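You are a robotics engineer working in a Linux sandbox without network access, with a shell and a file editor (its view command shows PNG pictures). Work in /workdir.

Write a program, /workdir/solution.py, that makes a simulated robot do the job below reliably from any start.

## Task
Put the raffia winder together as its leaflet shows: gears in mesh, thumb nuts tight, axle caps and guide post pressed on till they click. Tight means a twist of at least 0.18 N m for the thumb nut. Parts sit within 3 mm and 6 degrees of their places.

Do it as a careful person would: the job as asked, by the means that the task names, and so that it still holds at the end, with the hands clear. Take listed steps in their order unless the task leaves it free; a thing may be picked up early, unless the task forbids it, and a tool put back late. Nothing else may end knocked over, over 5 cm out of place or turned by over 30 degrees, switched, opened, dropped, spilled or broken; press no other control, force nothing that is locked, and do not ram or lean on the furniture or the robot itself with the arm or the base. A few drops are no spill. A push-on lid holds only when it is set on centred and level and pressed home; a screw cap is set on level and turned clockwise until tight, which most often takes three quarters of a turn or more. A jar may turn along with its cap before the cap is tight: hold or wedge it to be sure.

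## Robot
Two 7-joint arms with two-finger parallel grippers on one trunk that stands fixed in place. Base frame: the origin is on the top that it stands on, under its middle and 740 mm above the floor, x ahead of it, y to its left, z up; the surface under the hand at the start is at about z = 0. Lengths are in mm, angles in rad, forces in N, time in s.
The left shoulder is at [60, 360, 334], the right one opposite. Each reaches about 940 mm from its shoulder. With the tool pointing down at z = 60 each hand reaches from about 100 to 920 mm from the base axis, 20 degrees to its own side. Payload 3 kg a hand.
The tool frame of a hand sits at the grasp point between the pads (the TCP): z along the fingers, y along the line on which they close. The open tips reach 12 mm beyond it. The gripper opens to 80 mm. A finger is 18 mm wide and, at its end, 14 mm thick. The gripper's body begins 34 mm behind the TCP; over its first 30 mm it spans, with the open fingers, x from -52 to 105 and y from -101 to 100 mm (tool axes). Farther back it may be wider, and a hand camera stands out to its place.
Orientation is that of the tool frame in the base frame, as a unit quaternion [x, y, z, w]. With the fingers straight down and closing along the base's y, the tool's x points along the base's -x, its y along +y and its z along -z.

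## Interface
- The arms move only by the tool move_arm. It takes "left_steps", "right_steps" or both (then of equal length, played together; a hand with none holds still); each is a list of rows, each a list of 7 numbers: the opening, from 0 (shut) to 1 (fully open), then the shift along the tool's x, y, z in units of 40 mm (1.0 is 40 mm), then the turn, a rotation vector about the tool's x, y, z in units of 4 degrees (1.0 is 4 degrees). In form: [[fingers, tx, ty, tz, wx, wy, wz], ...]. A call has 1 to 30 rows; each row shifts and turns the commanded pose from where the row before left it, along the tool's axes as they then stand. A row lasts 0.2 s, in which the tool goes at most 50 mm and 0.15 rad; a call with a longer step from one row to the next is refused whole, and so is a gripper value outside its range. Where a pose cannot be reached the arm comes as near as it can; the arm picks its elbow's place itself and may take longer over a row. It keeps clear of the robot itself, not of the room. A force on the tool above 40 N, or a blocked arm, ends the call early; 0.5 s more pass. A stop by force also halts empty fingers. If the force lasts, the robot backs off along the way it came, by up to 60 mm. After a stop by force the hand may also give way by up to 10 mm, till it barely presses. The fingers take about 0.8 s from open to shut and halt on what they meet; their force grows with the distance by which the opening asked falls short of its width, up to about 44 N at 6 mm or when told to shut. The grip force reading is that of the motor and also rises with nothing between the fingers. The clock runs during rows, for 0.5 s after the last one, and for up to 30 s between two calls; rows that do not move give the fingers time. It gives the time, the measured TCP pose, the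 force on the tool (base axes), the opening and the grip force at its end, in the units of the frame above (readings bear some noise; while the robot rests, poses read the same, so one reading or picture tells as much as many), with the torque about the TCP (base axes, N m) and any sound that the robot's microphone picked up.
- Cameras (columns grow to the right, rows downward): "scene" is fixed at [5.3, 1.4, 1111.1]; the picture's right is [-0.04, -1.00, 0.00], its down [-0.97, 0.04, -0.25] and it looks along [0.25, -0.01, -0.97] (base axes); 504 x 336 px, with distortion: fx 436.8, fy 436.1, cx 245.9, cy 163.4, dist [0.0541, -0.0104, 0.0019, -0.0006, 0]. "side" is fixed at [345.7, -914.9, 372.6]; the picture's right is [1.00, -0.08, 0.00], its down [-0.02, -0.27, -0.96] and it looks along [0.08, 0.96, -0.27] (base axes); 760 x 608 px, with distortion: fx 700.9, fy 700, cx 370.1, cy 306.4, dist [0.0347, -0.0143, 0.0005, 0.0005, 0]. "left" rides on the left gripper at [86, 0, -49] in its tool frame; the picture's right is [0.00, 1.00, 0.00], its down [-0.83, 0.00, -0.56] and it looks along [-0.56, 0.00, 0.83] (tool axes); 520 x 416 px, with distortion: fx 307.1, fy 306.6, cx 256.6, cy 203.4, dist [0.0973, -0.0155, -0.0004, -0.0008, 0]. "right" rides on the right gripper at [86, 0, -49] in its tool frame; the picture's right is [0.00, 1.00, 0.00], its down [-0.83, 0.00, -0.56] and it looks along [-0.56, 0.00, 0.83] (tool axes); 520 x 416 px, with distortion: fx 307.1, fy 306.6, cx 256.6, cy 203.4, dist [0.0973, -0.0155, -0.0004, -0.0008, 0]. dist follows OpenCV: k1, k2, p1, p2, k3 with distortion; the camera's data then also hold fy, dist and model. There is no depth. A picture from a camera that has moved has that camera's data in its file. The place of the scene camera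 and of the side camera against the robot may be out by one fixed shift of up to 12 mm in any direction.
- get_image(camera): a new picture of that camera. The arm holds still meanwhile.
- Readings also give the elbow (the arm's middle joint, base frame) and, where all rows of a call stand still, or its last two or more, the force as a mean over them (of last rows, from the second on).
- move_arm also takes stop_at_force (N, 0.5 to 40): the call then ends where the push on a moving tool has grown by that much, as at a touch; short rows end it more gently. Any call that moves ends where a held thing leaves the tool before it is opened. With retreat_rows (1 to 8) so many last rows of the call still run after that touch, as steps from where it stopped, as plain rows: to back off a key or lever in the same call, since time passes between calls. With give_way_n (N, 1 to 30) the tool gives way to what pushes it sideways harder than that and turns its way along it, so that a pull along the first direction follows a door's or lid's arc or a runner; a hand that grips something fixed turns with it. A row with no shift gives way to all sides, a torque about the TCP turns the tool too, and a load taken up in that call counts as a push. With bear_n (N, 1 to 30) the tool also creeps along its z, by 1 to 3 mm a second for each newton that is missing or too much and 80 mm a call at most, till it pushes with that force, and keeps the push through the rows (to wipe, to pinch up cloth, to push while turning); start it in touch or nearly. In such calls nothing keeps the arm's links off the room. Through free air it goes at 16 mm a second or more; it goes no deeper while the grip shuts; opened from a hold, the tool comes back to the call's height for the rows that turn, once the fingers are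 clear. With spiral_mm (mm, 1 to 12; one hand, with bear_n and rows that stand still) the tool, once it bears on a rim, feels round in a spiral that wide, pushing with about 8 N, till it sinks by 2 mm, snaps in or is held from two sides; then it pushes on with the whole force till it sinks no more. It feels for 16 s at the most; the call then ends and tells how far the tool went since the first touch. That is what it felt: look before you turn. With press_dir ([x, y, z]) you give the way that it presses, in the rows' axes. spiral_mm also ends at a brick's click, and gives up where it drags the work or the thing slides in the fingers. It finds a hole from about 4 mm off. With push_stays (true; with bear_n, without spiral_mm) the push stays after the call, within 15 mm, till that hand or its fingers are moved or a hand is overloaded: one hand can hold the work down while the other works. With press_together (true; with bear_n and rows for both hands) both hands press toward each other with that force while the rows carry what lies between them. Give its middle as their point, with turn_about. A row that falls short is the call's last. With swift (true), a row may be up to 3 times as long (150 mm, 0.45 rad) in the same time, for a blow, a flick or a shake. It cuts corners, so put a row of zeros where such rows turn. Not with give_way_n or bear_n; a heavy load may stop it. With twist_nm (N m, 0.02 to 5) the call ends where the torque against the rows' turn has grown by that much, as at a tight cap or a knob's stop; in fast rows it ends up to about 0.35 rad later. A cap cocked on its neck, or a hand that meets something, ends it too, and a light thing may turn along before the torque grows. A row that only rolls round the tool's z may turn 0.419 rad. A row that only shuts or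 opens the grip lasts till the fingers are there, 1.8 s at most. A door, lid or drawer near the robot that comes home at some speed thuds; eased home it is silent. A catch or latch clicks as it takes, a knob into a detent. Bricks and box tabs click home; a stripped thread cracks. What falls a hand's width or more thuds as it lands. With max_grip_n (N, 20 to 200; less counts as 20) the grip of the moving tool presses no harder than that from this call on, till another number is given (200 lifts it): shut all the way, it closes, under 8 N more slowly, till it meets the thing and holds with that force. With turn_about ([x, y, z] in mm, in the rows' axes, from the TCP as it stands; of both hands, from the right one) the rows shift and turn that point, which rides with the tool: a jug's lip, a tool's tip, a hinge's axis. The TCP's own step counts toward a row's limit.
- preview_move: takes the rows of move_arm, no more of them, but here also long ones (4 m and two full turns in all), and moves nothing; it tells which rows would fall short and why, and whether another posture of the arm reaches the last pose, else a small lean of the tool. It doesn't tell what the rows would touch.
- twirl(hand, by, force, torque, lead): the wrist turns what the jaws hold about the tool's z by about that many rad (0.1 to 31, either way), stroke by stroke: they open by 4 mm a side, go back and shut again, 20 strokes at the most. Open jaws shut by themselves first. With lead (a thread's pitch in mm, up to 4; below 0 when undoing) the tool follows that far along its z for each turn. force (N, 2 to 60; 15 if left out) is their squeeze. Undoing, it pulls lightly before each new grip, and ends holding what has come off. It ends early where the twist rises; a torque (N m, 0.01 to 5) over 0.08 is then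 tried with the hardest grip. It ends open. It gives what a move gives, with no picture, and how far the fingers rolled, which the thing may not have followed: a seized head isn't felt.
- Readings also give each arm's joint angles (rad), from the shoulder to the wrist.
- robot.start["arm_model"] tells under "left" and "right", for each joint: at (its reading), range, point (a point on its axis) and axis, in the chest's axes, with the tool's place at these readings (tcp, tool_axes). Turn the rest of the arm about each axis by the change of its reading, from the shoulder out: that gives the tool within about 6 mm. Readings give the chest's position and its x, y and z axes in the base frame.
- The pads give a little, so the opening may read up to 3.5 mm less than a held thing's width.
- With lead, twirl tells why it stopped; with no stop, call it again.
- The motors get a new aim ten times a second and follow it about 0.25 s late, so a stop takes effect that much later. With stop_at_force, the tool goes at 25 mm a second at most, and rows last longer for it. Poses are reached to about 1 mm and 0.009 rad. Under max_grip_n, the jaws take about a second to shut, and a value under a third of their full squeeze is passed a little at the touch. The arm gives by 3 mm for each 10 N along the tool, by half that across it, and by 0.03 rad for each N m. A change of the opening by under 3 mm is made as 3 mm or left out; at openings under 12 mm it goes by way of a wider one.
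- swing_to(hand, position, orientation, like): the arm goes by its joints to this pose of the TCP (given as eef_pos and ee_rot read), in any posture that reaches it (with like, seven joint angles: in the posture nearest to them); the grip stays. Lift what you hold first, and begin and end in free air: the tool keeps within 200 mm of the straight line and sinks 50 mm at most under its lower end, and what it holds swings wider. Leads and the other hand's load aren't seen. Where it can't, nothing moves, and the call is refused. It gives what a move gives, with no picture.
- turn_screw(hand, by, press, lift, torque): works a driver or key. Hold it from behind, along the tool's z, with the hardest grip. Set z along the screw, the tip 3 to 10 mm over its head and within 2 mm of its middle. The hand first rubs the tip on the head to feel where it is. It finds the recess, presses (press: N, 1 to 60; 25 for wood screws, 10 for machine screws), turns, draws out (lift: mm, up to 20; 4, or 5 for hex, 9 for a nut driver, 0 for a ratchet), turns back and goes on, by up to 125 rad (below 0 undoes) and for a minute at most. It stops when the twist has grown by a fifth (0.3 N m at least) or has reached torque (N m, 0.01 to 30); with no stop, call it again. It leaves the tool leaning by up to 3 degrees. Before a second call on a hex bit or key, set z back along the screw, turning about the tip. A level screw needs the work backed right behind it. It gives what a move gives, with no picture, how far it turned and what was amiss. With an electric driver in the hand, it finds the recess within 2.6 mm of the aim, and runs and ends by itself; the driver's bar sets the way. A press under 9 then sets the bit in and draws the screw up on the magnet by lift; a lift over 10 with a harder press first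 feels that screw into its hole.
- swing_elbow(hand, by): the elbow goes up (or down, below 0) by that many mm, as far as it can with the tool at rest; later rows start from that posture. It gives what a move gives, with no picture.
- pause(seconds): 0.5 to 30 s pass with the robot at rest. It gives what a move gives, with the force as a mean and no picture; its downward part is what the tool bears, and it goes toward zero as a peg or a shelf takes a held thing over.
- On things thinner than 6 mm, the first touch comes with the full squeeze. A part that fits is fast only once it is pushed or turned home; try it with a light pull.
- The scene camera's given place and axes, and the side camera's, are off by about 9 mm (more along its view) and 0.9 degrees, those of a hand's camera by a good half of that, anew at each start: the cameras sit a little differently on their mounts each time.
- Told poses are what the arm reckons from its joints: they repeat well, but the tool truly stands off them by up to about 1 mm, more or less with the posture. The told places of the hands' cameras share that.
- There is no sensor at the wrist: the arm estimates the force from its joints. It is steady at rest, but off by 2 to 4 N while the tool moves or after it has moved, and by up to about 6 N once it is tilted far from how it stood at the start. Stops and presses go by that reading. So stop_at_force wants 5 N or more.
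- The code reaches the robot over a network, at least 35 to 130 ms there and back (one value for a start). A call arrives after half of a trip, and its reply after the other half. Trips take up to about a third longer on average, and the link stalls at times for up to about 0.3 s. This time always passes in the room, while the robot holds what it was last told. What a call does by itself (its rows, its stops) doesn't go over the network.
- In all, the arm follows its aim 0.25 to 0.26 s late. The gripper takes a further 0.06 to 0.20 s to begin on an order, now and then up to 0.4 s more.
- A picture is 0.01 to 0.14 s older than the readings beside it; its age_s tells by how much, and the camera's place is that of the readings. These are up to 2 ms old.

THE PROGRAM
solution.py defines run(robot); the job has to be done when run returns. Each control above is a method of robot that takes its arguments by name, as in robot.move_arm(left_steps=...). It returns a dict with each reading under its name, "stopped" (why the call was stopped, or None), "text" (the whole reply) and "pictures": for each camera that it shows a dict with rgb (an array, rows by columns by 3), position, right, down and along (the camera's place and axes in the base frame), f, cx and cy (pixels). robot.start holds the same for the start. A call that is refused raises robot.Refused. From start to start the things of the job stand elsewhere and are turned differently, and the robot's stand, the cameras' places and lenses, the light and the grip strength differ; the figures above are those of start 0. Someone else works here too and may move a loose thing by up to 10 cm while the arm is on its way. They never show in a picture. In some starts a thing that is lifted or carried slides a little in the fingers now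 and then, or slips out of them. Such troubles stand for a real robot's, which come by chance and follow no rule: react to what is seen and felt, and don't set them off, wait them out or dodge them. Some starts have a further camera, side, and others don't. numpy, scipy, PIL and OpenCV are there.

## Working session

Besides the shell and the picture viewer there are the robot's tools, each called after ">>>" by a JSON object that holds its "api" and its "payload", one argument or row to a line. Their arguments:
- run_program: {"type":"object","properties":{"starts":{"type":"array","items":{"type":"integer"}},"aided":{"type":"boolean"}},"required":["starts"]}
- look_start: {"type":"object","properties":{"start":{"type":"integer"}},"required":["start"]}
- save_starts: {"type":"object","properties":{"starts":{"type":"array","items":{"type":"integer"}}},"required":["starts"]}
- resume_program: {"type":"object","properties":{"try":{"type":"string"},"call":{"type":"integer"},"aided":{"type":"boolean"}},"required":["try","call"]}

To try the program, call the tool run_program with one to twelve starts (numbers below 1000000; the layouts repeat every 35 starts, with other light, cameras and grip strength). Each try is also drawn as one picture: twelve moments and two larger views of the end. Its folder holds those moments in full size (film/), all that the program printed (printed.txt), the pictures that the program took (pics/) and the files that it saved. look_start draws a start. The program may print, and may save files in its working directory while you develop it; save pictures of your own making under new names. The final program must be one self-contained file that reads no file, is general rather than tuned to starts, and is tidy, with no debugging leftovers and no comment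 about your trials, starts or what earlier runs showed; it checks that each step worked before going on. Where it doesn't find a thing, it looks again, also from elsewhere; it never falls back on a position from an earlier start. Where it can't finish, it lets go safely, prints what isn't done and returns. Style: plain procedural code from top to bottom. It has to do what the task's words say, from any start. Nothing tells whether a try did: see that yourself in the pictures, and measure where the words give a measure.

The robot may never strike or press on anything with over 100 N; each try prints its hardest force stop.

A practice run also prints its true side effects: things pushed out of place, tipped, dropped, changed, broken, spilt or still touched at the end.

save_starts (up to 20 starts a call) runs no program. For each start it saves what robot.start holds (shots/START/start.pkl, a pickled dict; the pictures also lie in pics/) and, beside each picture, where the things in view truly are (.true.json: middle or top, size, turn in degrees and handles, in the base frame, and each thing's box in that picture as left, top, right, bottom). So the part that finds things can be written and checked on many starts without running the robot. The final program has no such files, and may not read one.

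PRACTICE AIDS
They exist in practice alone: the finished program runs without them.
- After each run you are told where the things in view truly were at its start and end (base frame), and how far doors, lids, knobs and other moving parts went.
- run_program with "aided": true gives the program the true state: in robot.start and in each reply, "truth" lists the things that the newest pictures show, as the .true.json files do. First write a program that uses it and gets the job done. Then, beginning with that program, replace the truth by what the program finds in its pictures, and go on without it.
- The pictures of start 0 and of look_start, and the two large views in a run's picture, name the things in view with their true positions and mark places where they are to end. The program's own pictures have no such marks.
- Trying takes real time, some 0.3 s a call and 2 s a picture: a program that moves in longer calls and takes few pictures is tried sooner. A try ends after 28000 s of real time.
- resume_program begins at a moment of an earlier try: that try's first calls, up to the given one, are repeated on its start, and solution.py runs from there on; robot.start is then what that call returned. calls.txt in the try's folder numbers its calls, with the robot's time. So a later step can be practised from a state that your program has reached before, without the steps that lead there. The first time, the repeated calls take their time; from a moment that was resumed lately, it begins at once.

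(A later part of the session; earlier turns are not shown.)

>>> {"api": "run_program", "payload": {
  "starts": [158,193,172,207,242,154,143,148,163,168,171,145],
  "aided": true
}}

```text
start 158: the program ran to its end; ended at 973 s after 471 calls; force stops 1, the hardest at 40 N; side effects: none; picture: runs/045_start158/film.png
truly, at the start (base frame, mm): brass bush middle [331.0, 169.0, 5.0], turned 61.0 degrees; brass bush middle [377.0, -257.0, 5.0], turned -140.0 degrees; brass bush middle [364.0, -339.0, 5.0], turned 83.0 degrees; large gear middle [385.0, -416.0, 20.0], turned 106.0 degrees; small gear middle [280.0, -101.0, 20.0], turned 164.0 degrees; middle gear middle [185.0, -39.0, 9.0], turned 89.0 degrees; pillar middle [245.0, 157.0, 14.0], turned 70.0 degrees; pillar middle [445.0, -49.0, 14.0], turned -148.0 degrees; gear guard middle [500.0, -35.0, 15.0], turned -90.0 degrees; hand wheel middle [545.0, -305.0, 20.0], turned -60.0 degrees; reel middle [163.0, 255.0, 27.0], turned -6.0 degrees; card core middle [297.0, 80.0, 24.0], turned 172.0 degrees; top flange middle [305.0, 307.0, 9.0], turned 168.0 degrees; small raffia spool middle [436.0, 270.0, 25.0], turned 151.0 degrees; thumb nut middle [231.0, -326.0, 7.0], turned 59.0 degrees; thumb nut middle [298.0, -207.0, 7.0], turned -150.0 degrees
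truly, at the end (base frame, mm): brass bush middle [385.0, -37.0, 23.0], turned 67.0 degrees; brass bush middle [385.0, -76.0, 23.0], turned -80.0 degrees; brass bush middle [385.0, -130.0, 23.0], turned 98.0 degrees; large gear middle [385.0, -130.0, 48.0], turned -178.0 degrees; small gear middle [385.0, -37.0, 48.0], turned -83.0 degrees; middle gear middle [385.0, -76.0, 37.0], turned 87.0 degrees; pillar middle [385.0, 17.0, 32.0], turned 70.0 degrees; pillar middle [385.0, -193.0, 32.0], turned -99.0 degrees; gear guard middle [385.0, -88.0, 49.0], turned -90.0 degrees; hand wheel middle [385.0, -130.0, 74.0], turned -88.0 degrees; reel middle [385.0, -37.0, 80.0], turned 9.0 degrees; card core middle [385.0, -37.0, 83.0], turned 112.0 degrees; top flange middle [385.0, -37.0, 115.0], turned 138.0 degrees; small raffia spool middle [386.0, 112.0, 43.0], turned 136.0 degrees; thumb nut middle [385.0, 17.0, 59.0], turned 166.0 degrees; thumb nut middle [385.0, -193.0, 59.0], turned 144.0 degrees
The winder is put together.

start 193: the program ran to its end; ended at 1101 s after 496 calls; force stops 0; side effects: none; picture: runs/045_start193/film.png
truly, at the start (base frame, mm): brass bush middle [331.0, 169.0, 5.0], turned 61.0 degrees; brass bush middle [377.0, -257.0, 5.0], turned -140.0 degrees; brass bush middle [364.0, -339.0, 5.0], turned 83.0 degrees; large gear middle [385.0, -416.0, 20.0], turned 106.0 degrees; small gear middle [280.0, -101.0, 20.0], turned 164.0 degrees; middle gear middle [185.0, -39.0, 9.0], turned 89.0 degrees; pillar middle [245.0, 157.0, 14.0], turned 70.0 degrees; pillar middle [445.0, -49.0, 14.0], turned -148.0 degrees; gear guard middle [500.0, -35.0, 15.0], turned -90.0 degrees; hand wheel middle [545.0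, -305.0, 20.0], turned -60.0 degrees; reel middle [163.0, 255.0, 27.0], turned -6.0 degrees; card core middle [297.0, 80.0, 24.0], turned 172.0 degrees; top flange middle [305.0, 307.0, 9.0], turned 168.0 degrees; small raffia spool middle [436.0, 270.0, 25.0], turned 151.0 degrees; thumb nut middle [231.0, -326.0, 7.0], turned 59.0 degrees; thumb nut middle [298.0, -207.0, 7.0], turned -150.0 degrees
truly, at the end (base frame, mm): brass bush middle [385.0, -37.0, 23.0], turned 66.0 degrees; brass bush middle [385.0, -76.0, 23.0], turned -80.0 degrees; brass bush middle [385.0, -130.0, 23.0], turned 98.0 degrees; large gear middle [385.0, -130.0, 48.0], turned 178.0 degrees; small gear middle [385.0, -37.0, 48.0], turned -101.0 degrees; middle gear middle [385.0, -76.0, 37.0], turned 95.0 degrees; pillar middle [385.0, 17.0, 32.0], turned 71.0 degrees; pillar middle [385.0, -193.0, 32.0], turned -64.0 degrees; gear guard middle [385.0, -88.0, 49.0], turned -90.0 degrees; hand wheel middle [386.0, -130.0, 74.0], turned -91.0 degrees; reel middle [385.0, -37.0, 80.0], turned -10.0 degrees; card core middle [384.0, -37.0, 83.0], turned 80.0 degrees; top flange middle [385.0, -37.0, 115.0], turned 138.0 degrees; small raffia spool middle [386.0, 112.0, 43.0], turned 136.0 degrees; thumb nut middle [385.0, 17.0, 59.0], turned 165.0 degrees; thumb nut middle [385.0, -193.0, 59.0], turned 148.0 degrees
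The wheel has slipped from the fingers.
The winder is put together.

start 172: the program ran to its end; ended at 1044 s after 477 calls; force stops 0; side effects: none; picture: runs/045_start172/film.png
truly, at the start (base frame, mm): brass bush middle [225.0, -193.0, 5.0], turned -25.0 degrees; brass bush middle [263.0, 94.0, 5.0], turned 97.0 degrees; brass bush middle [370.0, -344.0, 5.0], turned -75.0 degrees; large gear middle [344.0, -409.0, 20.0], turned 98.0 degrees; small gear middle [270.0, -72.0, 20.0], turned 84.0 degrees; middle gear middle [165.0, 110.0, 9.0], turned 155.0 degrees; pillar middle [436.0, 265.0, 14.0], turned 138.0 degrees; pillar middle [301.0, 0.0, 14.0], turned 9.0 degrees; gear guard middle [500.0, -35.0, 15.0], turned -90.0 degrees; hand wheel middle [453.0, -356.0, 20.0], turned 8.0 degrees; reel middle [328.0, 197.0, 27.0], turned -160.0 degrees; card core middle [499.0, 400.0, 24.0], turned -171.0 degrees; top flange middle [207.0, 282.0, 9.0], turned -117.0 degrees; small raffia spool middle [328.0, 313.0, 25.0], turned -3.0 degrees; thumb nut middle [216.0, -269.0, 7.0], turned 127.0 degrees; thumb nut middle [301.0, -237.0, 7.0], turned -132.0 degrees
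truly, at the end (base frame, mm): brass bush middle [385.0, -76.0, 23.0], turned -71.0 degrees; brass bush middle [385.0, -37.0, 23.0], turned 54.0 degrees; brass bush middle [385.0, -130.0, 23.0], turned -81.0 degrees; large gear middle [385.0, -130.0, 48.0], turned -178.0 degrees; small gear middle [385.0, -37.0, 48.0], turned 91.0 degrees; middle gear middle [385.0, -76.0, 37.0], turned 157.0 degrees; pillar middle [385.0, -193.0, 32.0], turned 124.0 degrees; pillar middle [385.0, 17.0, 32.0], turned -53.0 degrees; gear guard middle [385.0, -89.0, 49.0], turned -90.0 degrees; hand wheel middle [385.0, -130.0, 74.0], turned -87.0 degrees; reel middle [385.0, -37.0, 80.0], turned -178.0 degrees; card core middle [385.0, -36.0, 83.0], turned 144.0 degrees; top flange middle [386.0, -37.0, 115.0], turned -111.0 degrees; small raffia spool middle [385.0, 113.0, 43.0], turned -48.0 degrees; thumb nut middle [385.0, 17.0, 59.0], turned 128.0 degrees; thumb nut middle [385.0, -193.0, 59.0], turned -89.0 degrees
The winder is put together.

start 207: the program ran to its end; ended at 1072 s after 489 calls; force stops 0; side effects: none; picture: runs/045_start207/film.png
truly, at the start (base frame, mm): brass bush middle [225.0, -193.0, 5.0], turned -25.0 degrees; brass bush middle [263.0, 94.0, 5.0], turned 97.0 degrees; brass bush middle [370.0, -344.0, 5.0], turned -75.0 degrees; large gear middle [344.0, -409.0, 20.0], turned 98.0 degrees; small gear middle [270.0, -72.0, 20.0], turned 84.0 degrees; middle gear middle [165.0, 110.0, 9.0], turned 155.0 degrees; pillar middle [436.0, 265.0, 14.0], turned 138.0 degrees; pillar middle [301.0, 0.0, 14.0], turned 9.0 degrees; gear guard middle [500.0, -35.0, 15.0], turned -90.0 degrees; hand wheel middle [453.0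, -356.0, 20.0], turned 8.0 degrees; reel middle [328.0, 197.0, 27.0], turned -160.0 degrees; card core middle [499.0, 400.0, 24.0], turned -171.0 degrees; top flange middle [207.0, 282.0, 9.0], turned -117.0 degrees; small raffia spool middle [328.0, 313.0, 25.0], turned -3.0 degrees; thumb nut middle [216.0, -269.0, 7.0], turned 127.0 degrees; thumb nut middle [301.0, -237.0, 7.0], turned -132.0 degrees
truly, at the end (base frame, mm): brass bush middle [385.0, -130.0, 23.0], turned -100.0 degrees; brass bush middle [385.0, -37.0, 23.0], turned 53.0 degrees; brass bush middle [385.0, -76.0, 23.0], turned 95.0 degrees; large gear middle [385.0, -130.0, 48.0], turned -178.0 degrees; small gear middle [385.0, -37.0, 48.0], turned 91.0 degrees; middle gear middle [385.0, -76.0, 37.0], turned 156.0 degrees; pillar middle [385.0, -193.0, 32.0], turned 125.0 degrees; pillar middle [385.0, 17.0, 32.0], turned -53.0 degrees; gear guard middle [386.0, -89.0, 49.0], turned -90.0 degrees; hand wheel middle [385.0, -130.0, 74.0], turned -88.0 degrees; reel middle [385.0, -37.0, 80.0], turned -179.0 degrees; card core middle [385.0, -37.0, 83.0], turned 129.0 degrees; top flange middle [385.0, -37.0, 115.0], turned -148.0 degrees; small raffia spool middle [385.0, 114.0, 43.0], turned -48.0 degrees; thumb nut middle [385.0, 17.0, 59.0], turned 155.0 degrees; thumb nut middle [385.0, -193.0, 59.0], turned -84.0 degrees
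The winder is put together.

start 242: the program ran to its end; ended at 1031 s after 475 calls; force stops 0; side effects: none; picture: runs/045_start242/film.png
truly, at the start (base frame, mm): brass bush middle [225.0, -193.0, 5.0], turned -25.0 degrees; brass bush middle [263.0, 94.0, 5.0], turned 97.0 degrees; brass bush middle [370.0, -344.0, 5.0], turned -75.0 degrees; large gear middle [344.0, -409.0, 20.0], turned 98.0 degrees; small gear middle [270.0, -72.0, 20.0], turned 84.0 degrees; middle gear middle [165.0, 110.0, 9.0], turned 155.0 degrees; pillar middle [436.0, 265.0, 14.0], turned 138.0 degrees; pillar middle [301.0, 0.0, 14.0], turned 9.0 degrees; gear guard middle [500.0, -35.0, 15.0], turned -90.0 degrees; hand wheel middle [453.0, -356.0, 20.0], turned 8.0 degrees; reel middle [328.0, 197.0, 27.0], turned -160.0 degrees; card core middle [499.0, 400.0, 24.0], turned -171.0 degrees; top flange middle [207.0, 282.0, 9.0], turned -117.0 degrees; small raffia spool middle [328.0, 313.0, 25.0], turned -3.0 degrees; thumb nut middle [216.0, -269.0, 7.0], turned 127.0 degrees; thumb nut middle [301.0, -237.0, 7.0], turned -132.0 degrees
truly, at the end (base frame, mm): brass bush middle [385.0, -130.0, 23.0], turned -99.0 degrees; brass bush middle [385.0, -37.0, 23.0], turned 147.0 degrees; brass bush middle [385.0, -76.0, 23.0], turned 95.0 degrees; large gear middle [385.0, -130.0, 48.0], turned -179.0 degrees; small gear middle [385.0, -37.0, 48.0], turned 90.0 degrees; middle gear middle [385.0, -76.0, 37.0], turned 158.0 degrees; pillar middle [385.0, -193.0, 32.0], turned 128.0 degrees; pillar middle [385.0, 17.0, 32.0], turned -52.0 degrees; gear guard middle [386.0, -88.0, 49.0], turned -90.0 degrees; hand wheel middle [385.0, -130.0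, 74.0], turned -88.0 degrees; reel middle [385.0, -37.0, 80.0], turned -178.0 degrees; card core middle [385.0, -37.0, 83.0], turned 119.0 degrees; top flange middle [385.0, -37.0, 115.0], turned -83.0 degrees; small raffia spool middle [385.0, 113.0, 43.0], turned -48.0 degrees; thumb nut middle [385.0, 17.0, 59.0], turned 154.0 degrees; thumb nut middle [385.0, -193.0, 59.0], turned -90.0 degrees
The winder is put together.

start 154: the program ran to its end; ended at 1088 s after 498 calls; force stops 0; side effects: none; picture: runs/045_start154/film.png
truly, at the start (base frame, mm): brass bush middle [177.0, -173.0, 5.0], turned -158.0 degrees; brass bush middle [306.0, 34.0, 5.0], turned -61.0 degrees; brass bush middle [304.0, 144.0, 5.0], turned -95.0 degrees; large gear middle [82.0, -231.0, 20.0], turned -132.0 degrees; small gear middle [267.0, 238.0, 20.0], turned -159.0 degrees; middle gear middle [275.0, -81.0, 9.0], turned -167.0 degrees; pillar middle [303.0, -10.0, 14.0], turned 148.0 degrees; pillar middle [492.0, 350.0, 14.0], turned 20.0 degrees; gear guard middle [500.0, 65.0, 15.0], turned -90.0 degrees; hand wheel middle [507.0, -300.0, 20.0], turned 62.0 degrees; reel middle [226.0, 470.0, 27.0], turned -148.0 degrees; card core middle [333.0, 368.0, 24.0], turned 124.0 degrees; top flange middle [410.0, 446.0, 9.0], turned -157.0 degrees; small raffia spool middle [411.0, 300.0, 25.0], turned 96.0 degrees; thumb nut middle [298.0, -264.0, 7.0], turned 138.0 degrees; thumb nut middle [262.0, 128.0, 7.0], turned 172.0 degrees
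truly, at the end (base frame, mm): brass bush middle [385.0, -30.0, 23.0], turned 128.0 degrees; brass bush middle [385.0, 24.0, 23.0], turned -151.0 degrees; brass bush middle [385.0, 63.0, 23.0], turned -126.0 degrees; large gear middle [385.0, -30.0, 48.0], turned -91.0 degrees; small gear middle [385.0, 63.0, 48.0], turned -100.0 degrees; middle gear middle [385.0, 24.0, 37.0], turned 161.0 degrees; pillar middle [385.0, 117.0, 32.0], turned 175.0 degrees; pillar middle [385.0, -93.0, 32.0], turned -95.0 degrees; gear guard middle [385.0, 12.0, 49.0], turned -90.0 degrees; hand wheel middle [385.0, -29.0, 74.0], turned -91.0 degrees; reel middle [385.0, 63.0, 80.0], turned 168.0 degrees; card core middle [385.0, 64.0, 83.0], turned 49.0 degrees; top flange middle [385.0, 63.0, 115.0], turned 128.0 degrees; small raffia spool middle [386.0, 212.0, 43.0], turned 63.0 degrees; thumb nut middle [385.0, 117.0, 59.0], turned -91.0 degrees; thumb nut middle [385.0, -93.0, 59.0], turned -42.0 degrees
The winder is put together.

start 143: the program ran to its end; ended at 1090 s after 486 calls; force stops 1, the hardest at 40 N; side effects: none; picture: runs/045_start143/film.png
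truly, at the start (base frame, mm): brass bush middle [214.0, -291.0, 5.0], turned 56.0 degrees; brass bush middle [227.0, -22.0, 5.0], turned -132.0 degrees; brass bush middle [233.0, -201.0, 5.0], turned 157.0 degrees; large gear middle [354.0, -610.0, 20.0], turned 156.0 degrees; small gear middle [273.0, -248.0, 20.0], turned -4.0 degrees; middle gear middle [282.0, -399.0, 9.0], turned -148.0 degrees; pillar middle [174.0, -239.0, 14.0], turned 157.0 degrees; pillar middle [445.0, -220.0, 14.0], turned -72.0 degrees; gear guard middle [500.0, -235.0, 15.0], turned -90.0 degrees; hand wheel middle [606.0, -570.0, 20.0], turned -180.0 degrees; reel middle [344.0, 64.0, 27.0], turned -70.0 degrees; card core middle [156.0, -150.0, 24.0], turned 156.0 degrees; top flange middle [450.0, 90.0, 9.0], turned 62.0 degrees; small raffia spool middle [148.0, -53.0, 25.0], turned 139.0 degrees; thumb nut middle [446.0, -320.0, 7.0], turned 73.0 degrees; thumb nut middle [420.0, -489.0, 7.0], turned 133.0 degrees
truly, at the end (base frame, mm): brass bush middle [385.0, -330.0, 23.0], turned 41.0 degrees; brass bush middle [385.0, -237.0, 23.0], turned 174.0 degrees; brass bush middle [385.0, -276.0, 23.0], turned 68.0 degrees; large gear middle [385.0, -330.0, 48.0], turned 179.0 degrees; small gear middle [385.0, -237.0, 48.0], turned 87.0 degrees; middle gear middle [385.0, -276.0, 37.0], turned -176.0 degrees; pillar middle [385.0, -393.0, 32.0], turned -172.0 degrees; pillar middle [385.0, -182.0, 32.0], turned -11.0 degrees; gear guard middle [385.0, -288.0, 49.0], turned -90.0 degrees; hand wheel middle [385.0, -330.0, 74.0], turned -91.0 degrees; reel middle [385.0, -237.0, 80.0], turned -92.0 degrees; card core middle [385.0, -236.0, 83.0], turned 111.0 degrees; top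 flange middle [385.0, -237.0, 115.0], turned 18.0 degrees; small raffia spool middle [384.0, -88.0, 43.0], turned 80.0 degrees; thumb nut middle [385.0, -183.0, 59.0], turned 167.0 degrees; thumb nut middle [385.0, -393.0, 59.0], turned -179.0 degrees
The winder is put together.

start 148: the program ran to its end; ended at 1089 s after 505 calls; force stops 0; side effects: none; picture: runs/045_start148/film.png
truly, at the start (base frame, mm): brass bush middle [219.0, -205.0, 5.0], turned 117.0 degrees; brass bush middle [355.0, 234.0, 5.0], turned 3.0 degrees; brass bush middle [491.0, 108.0, 5.0], turned -158.0 degrees; large gear middle [233.0, -7.0, 20.0], turned -169.0 degrees; small gear middle [277.0, 112.0, 20.0], turned 98.0 degrees; middle gear middle [213.0, -275.0, 9.0], turned -133.0 degrees; pillar middle [296.0, -82.0, 14.0], turned -73.0 degrees; pillar middle [123.0, 177.0, 14.0], turned -143.0 degrees; gear guard middle [500.0, -35.0, 15.0], turned -90.0 degrees; hand wheel middle [429.0, -311.0, 20.0], turned -171.0 degrees; reel middle [240.0, 355.0, 27.0], turned -113.0 degrees; card core middle [325.0, 419.0, 24.0], turned -137.0 degrees; top flange middle [607.0, 331.0, 9.0], turned -93.0 degrees; small raffia spool middle [459.0, 226.0, 25.0], turned -14.0 degrees; thumb nut middle [229.0, -98.0, 7.0], turned -158.0 degrees; thumb nut middle [347.0, -415.0, 7.0], turned 68.0 degrees
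truly, at the end (base frame, mm): brass bush middle [385.0, -76.0, 23.0], turned 95.0 degrees; brass bush middle [385.0, -37.0, 23.0], turned -25.0 degrees; brass bush middle [385.0, -130.0, 23.0], turned -174.0 degrees; large gear middle [385.0, -130.0, 48.0], turned -174.0 degrees; small gear middle [385.0, -37.0, 48.0], turned 94.0 degrees; middle gear middle [385.0, -76.0, 37.0], turned -117.0 degrees; pillar middle [385.0, 17.0, 32.0], turned -102.0 degrees; gear guard middle [385.0, -89.0, 49.0], turned -90.0 degrees; hand wheel middle [386.0, -130.0, 74.0], turned -83.0 degrees; reel middle [385.0, -37.0, 80.0], turned -88.0 degrees; card core middle [384.0, -37.0, 83.0], turned 148.0 degrees; top flange middle [385.0, -37.0, 115.0], turned -153.0 degrees; small raffia spool middle [384.0, 114.0, 43.0], turned -89.0 degrees; thumb nut middle [385.0, -193.0, 59.0], turned -175.0 degrees; thumb nut middle [385.0, 17.0, 59.0], turned -163.0 degrees; axle cap middle [385.0, -130.0, 80.0], turned 4.0 degrees
The reel has slipped from the fingers.
The winder is put together.

start 163: the program ran to its end; ended at 1140 s after 576 calls; force stops 0; side effects: none; picture: runs/045_start163/film.png
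truly, at the start (base frame, mm): brass bush middle [449.0, 109.0, 5.0], turned -95.0 degrees; brass bush middle [407.0, -80.0, 5.0], turned 43.0 degrees; brass bush middle [420.0, -234.0, 5.0], turned 15.0 degrees; large gear middle [474.0, -333.0, 20.0], turned 164.0 degrees; small gear middle [272.0, -257.0, 20.0], turned 155.0 degrees; middle gear middle [123.0, -229.0, 9.0], turned 12.0 degrees; pillar middle [344.0, 249.0, 14.0], turned -3.0 degrees; pillar middle [398.0, 256.0, 14.0], turned -180.0 degrees; gear guard middle [450.0, -35.0, 15.0], turned -90.0 degrees; hand wheel middle [169.0, -440.0, 20.0], turned 92.0 degrees; reel middle [167.0, -8.0, 27.0], turned 101.0 degrees; card core middle [236.0, -32.0, 24.0], turned -82.0 degrees; top flange middle [179.0, 141.0, 9.0], turned 174.0 degrees; small raffia spool middle [218.0, 368.0, 25.0], turned 138.0 degrees; thumb nut middle [216.0, -233.0, 7.0], turned 67.0 degrees; thumb nut middle [391.0, -131.0, 7.0], turned 176.0 degrees
truly, at the end (base frame, mm): brass bush middle [335.0, -130.0, 23.0], turned -110.0 degrees; brass bush middle [335.0, -37.0, 23.0], turned 89.0 degrees; brass bush middle [335.0, -76.0, 23.0], turned 96.0 degrees; large gear middle [474.0, -333.0, 20.0], turned 164.0 degrees; small gear middle [335.0, -37.0, 48.0], turned -82.0 degrees; middle gear middle [339.0, 503.0, 27.0], turned 120.0 degrees; pillar middle [344.0, 249.0, 14.0], turned -3.0 degrees; pillar middle [398.0, 256.0, 14.0], turned -180.0 degrees; gear guard middle [460.0, 299.0, 3.0], turned -15.0 degrees; hand wheel middle [169.0, -440.0, 20.0], turned 92.0 degrees; reel middle [167.0, -8.0, 27.0], turned 101.0 degrees; card core middle [221.0, 60.0, 24.0], turned -130.0 degrees; top flange middle [179.0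, 141.0, 9.0], turned 174.0 degrees; small raffia spool middle [218.0, 368.0, 25.0], turned 138.0 degrees; thumb nut middle [216.0, -233.0, 7.0], turned 67.0 degrees; thumb nut middle [391.0, -131.0, 7.0], turned 176.0 degrees
The middle gear has slipped from the fingers.
Stopped: no middle gear is to be seen. Not fitted: middle gear, large gear, pillar, pillar, guard, nut, nut, wheel, reel, core, flange, cap, cap, spool, post

start 168: the program ran to its end; ended at 1959 s after 925 calls; force stops 0; side effects: none; picture: runs/045_start168/film.png
truly, at the start (base frame, mm): brass bush middle [482.0, 27.0, 5.0], turned 157.0 degrees; brass bush middle [220.0, 350.0, 5.0], turned -7.0 degrees; brass bush middle [224.0, -213.0, 5.0], turned -21.0 degrees; large gear middle [291.0, 51.0, 20.0], turned 12.0 degrees; small gear middle [263.0, -272.0, 20.0], turned -95.0 degrees; middle gear middle [335.0, -229.0, 9.0], turned -153.0 degrees; pillar middle [450.0, 181.0, 14.0], turned 103.0 degrees; pillar middle [417.0, 339.0, 14.0], turned -31.0 degrees; gear guard middle [500.0, 65.0, 15.0], turned -90.0 degrees; hand wheel middle [149.0, 114.0, 20.0], turned 83.0 degrees; reel middle [332.0, 347.0, 27.0], turned -16.0 degrees; card core middle [426.0, 443.0, 24.0], turned 69.0 degrees; top flange middle [211.0, 240.0, 9.0], turned -87.0 degrees; small raffia spool middle [515.0, 379.0, 25.0], turned -92.0 degrees; thumb nut middle [261.0, 168.0, 7.0], turned -169.0 degrees; thumb nut middle [512.0, -186.0, 7.0], turned -179.0 degrees
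truly, at the end (base frame, mm): brass bush middle [385.0, -30.0, 23.0], turned 112.0 degrees; brass bush middle [385.0, 24.0, 23.0], turned 171.0 degrees; brass bush middle [385.0, 63.0, 23.0], turned -9.0 degrees; large gear middle [385.0, -30.0, 48.0], turned -89.0 degrees; small gear middle [385.0, 63.0, 48.0], turned -88.0 degrees; middle gear middle [385.0, 24.0, 37.0], turned -136.0 degrees; pillar middle [385.0, -93.0, 32.0], turned 12.0 degrees; pillar middle [385.0, 117.0, 32.0], turned -61.0 degrees; gear guard middle [385.0, 13.0, 49.0], turned -90.0 degrees; hand wheel middle [386.0, -30.0, 74.0], turned -88.0 degrees; reel middle [385.0, 63.0, 80.0], turned 0.0 degrees; card core middle [384.0, 62.0, 83.0], turned 24.0 degrees; top flange middle [385.0, 63.0, 115.0], turned -87.0 degrees; small raffia spool middle [384.0, 214.0, 43.0], turned -137.0 degrees; thumb nut middle [385.0, 117.0, 59.0], turned -105.0 degrees; thumb nut middle [385.0, -93.0, 59.0], turned -165.0 degrees
The bush has slipped from the fingers.
The bush has slipped from the fingers.
The guard has slipped from the fingers.
The nut has slipped from the fingers.
The winder is put together.

start 171: the program ran to its end; ended at 970 s after 444 calls; force stops 0; side effects: none; picture: runs/045_start171/film.png
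truly, at the start (base frame, mm): brass bush middle [257.0, 235.0, 5.0], turned -78.0 degrees; brass bush middle [290.0, -335.0, 5.0], turned 112.0 degrees; brass bush middle [502.0, 112.0, 5.0], turned 126.0 degrees; large gear middle [98.0, -221.0, 20.0], turned -56.0 degrees; small gear middle [281.0, -148.0, 20.0], turned 35.0 degrees; middle gear middle [464.0, -324.0, 9.0], turned 103.0 degrees; pillar middle [234.0, -23.0, 14.0], turned 113.0 degrees; pillar middle [293.0, -45.0, 14.0], turned -155.0 degrees; gear guard middle [500.0, -35.0, 15.0], turned -90.0 degrees; hand wheel middle [232.0, -485.0, 20.0], turned -168.0 degrees; reel middle [478.0, 401.0, 27.0], turned 50.0 degrees; card core middle [179.0, 196.0, 24.0], turned -52.0 degrees; top flange middle [344.0, 329.0, 9.0], turned -155.0 degrees; small raffia spool middle [223.0, 93.0, 25.0], turned 92.0 degrees; thumb nut middle [539.0, -345.0, 7.0], turned -75.0 degrees; thumb nut middle [450.0, -233.0, 7.0], turned -4.0 degrees
truly, at the end (base frame, mm): brass bush middle [385.0, -37.0, 23.0], turned -91.0 degrees; brass bush middle [385.0, -76.0, 23.0], turned 173.0 degrees; brass bush middle [385.0, -130.0, 23.0], turned 98.0 degrees; large gear middle [385.0, -130.0, 48.0], turned 1.0 degrees; small gear middle [385.0, -37.0, 48.0], turned 94.0 degrees; middle gear middle [385.0, -76.0, 37.0], turned 42.0 degrees; pillar middle [385.0, 17.0, 32.0], turned 115.0 degrees; pillar middle [385.0, -193.0, 32.0], turned -77.0 degrees; gear guard middle [386.0, -88.0, 49.0], turned -90.0 degrees; hand wheel middle [385.0, -130.0, 74.0], turned -90.0 degrees; reel middle [385.0, -37.0, 80.0], turned 4.0 degrees; card core middle [384.0, -36.0, 83.0], turned -67.0 degrees; top flange middle [385.0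, -37.0, 115.0], turned 160.0 degrees; small raffia spool middle [384.0, 113.0, 43.0], turned 122.0 degrees; thumb nut middle [385.0, -193.0, 59.0], turned -34.0 degrees; thumb nut middle [385.0, 17.0, 59.0], turned 77.0 degrees
The pillar has slipped from the fingers.
The winder is put together.

start 145: the program ran to its end; ended at 1503 s after 589 calls; force stops 0; side effects: none; picture: runs/045_start145/film.png
truly, at the start (base frame, mm): brass bush middle [251.0, 100.0, 5.0], turned 133.0 degrees; brass bush middle [236.0, -19.0, 5.0], turned -168.0 degrees; brass bush middle [252.0, 33.0, 5.0], turned 66.0 degrees; large gear middle [336.0, -316.0, 20.0], turned 20.0 degrees; small gear middle [288.0, -100.0, 20.0], turned -148.0 degrees; middle gear middle [526.0, -461.0, 9.0], turned 135.0 degrees; pillar middle [211.0, 69.0, 14.0], turned 87.0 degrees; pillar middle [306.0, 64.0, 14.0], turned 85.0 degrees; gear guard middle [500.0, -35.0, 15.0], turned -90.0 degrees; hand wheel middle [536.0, -329.0, 20.0], turned -3.0 degrees; reel middle [148.0, -37.0, 27.0], turned 48.0 degrees; card core middle [288.0, 282.0, 24.0], turned 68.0 degrees; top flange middle [304.0, 357.0, 9.0], turned -18.0 degrees; small raffia spool middle [532.0, 280.0, 25.0], turned 46.0 degrees; thumb nut middle [442.0, -39.0, 7.0], turned 146.0 degrees; thumb nut middle [150.0, -165.0, 7.0], turned -128.0 degrees
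truly, at the end (base frame, mm): brass bush middle [385.0, -130.0, 23.0], turned 71.0 degrees; brass bush middle [385.0, -37.0, 23.0], turned -94.0 degrees; brass bush middle [385.0, -76.0, 23.0], turned 110.0 degrees; large gear middle [385.0, -130.0, 48.0], turned 98.0 degrees; small gear middle [385.0, -37.0, 48.0], turned 65.0 degrees; middle gear middle [385.0, -76.0, 37.0], turned 102.0 degrees; pillar middle [385.0, -193.0, 32.0], turned -34.0 degrees; pillar middle [385.0, 17.0, 32.0], turned 116.0 degrees; gear guard middle [385.0, -88.0, 49.0], turned -90.0 degrees; hand wheel middle [385.0, -130.0, 74.0], turned -82.0 degrees; reel middle [385.0, -37.0, 80.0], turned 63.0 degrees; card core middle [385.0, -37.0, 83.0], turned 8.0 degrees; top flange middle [385.0, -37.0, 115.0], turned -68.0 degrees; small raffia spool middle [386.0, 113.0, 43.0], turned -59.0 degrees; thumb nut middle [385.0, -193.0, 59.0], turned 108.0 degrees; thumb nut middle [385.0, 17.0, 59.0], turned -167.0 degrees
The bush has slipped from the fingers.
The pillar has slipped from the fingers.
The nut has slipped from the fingers.
The winder is put together.
```

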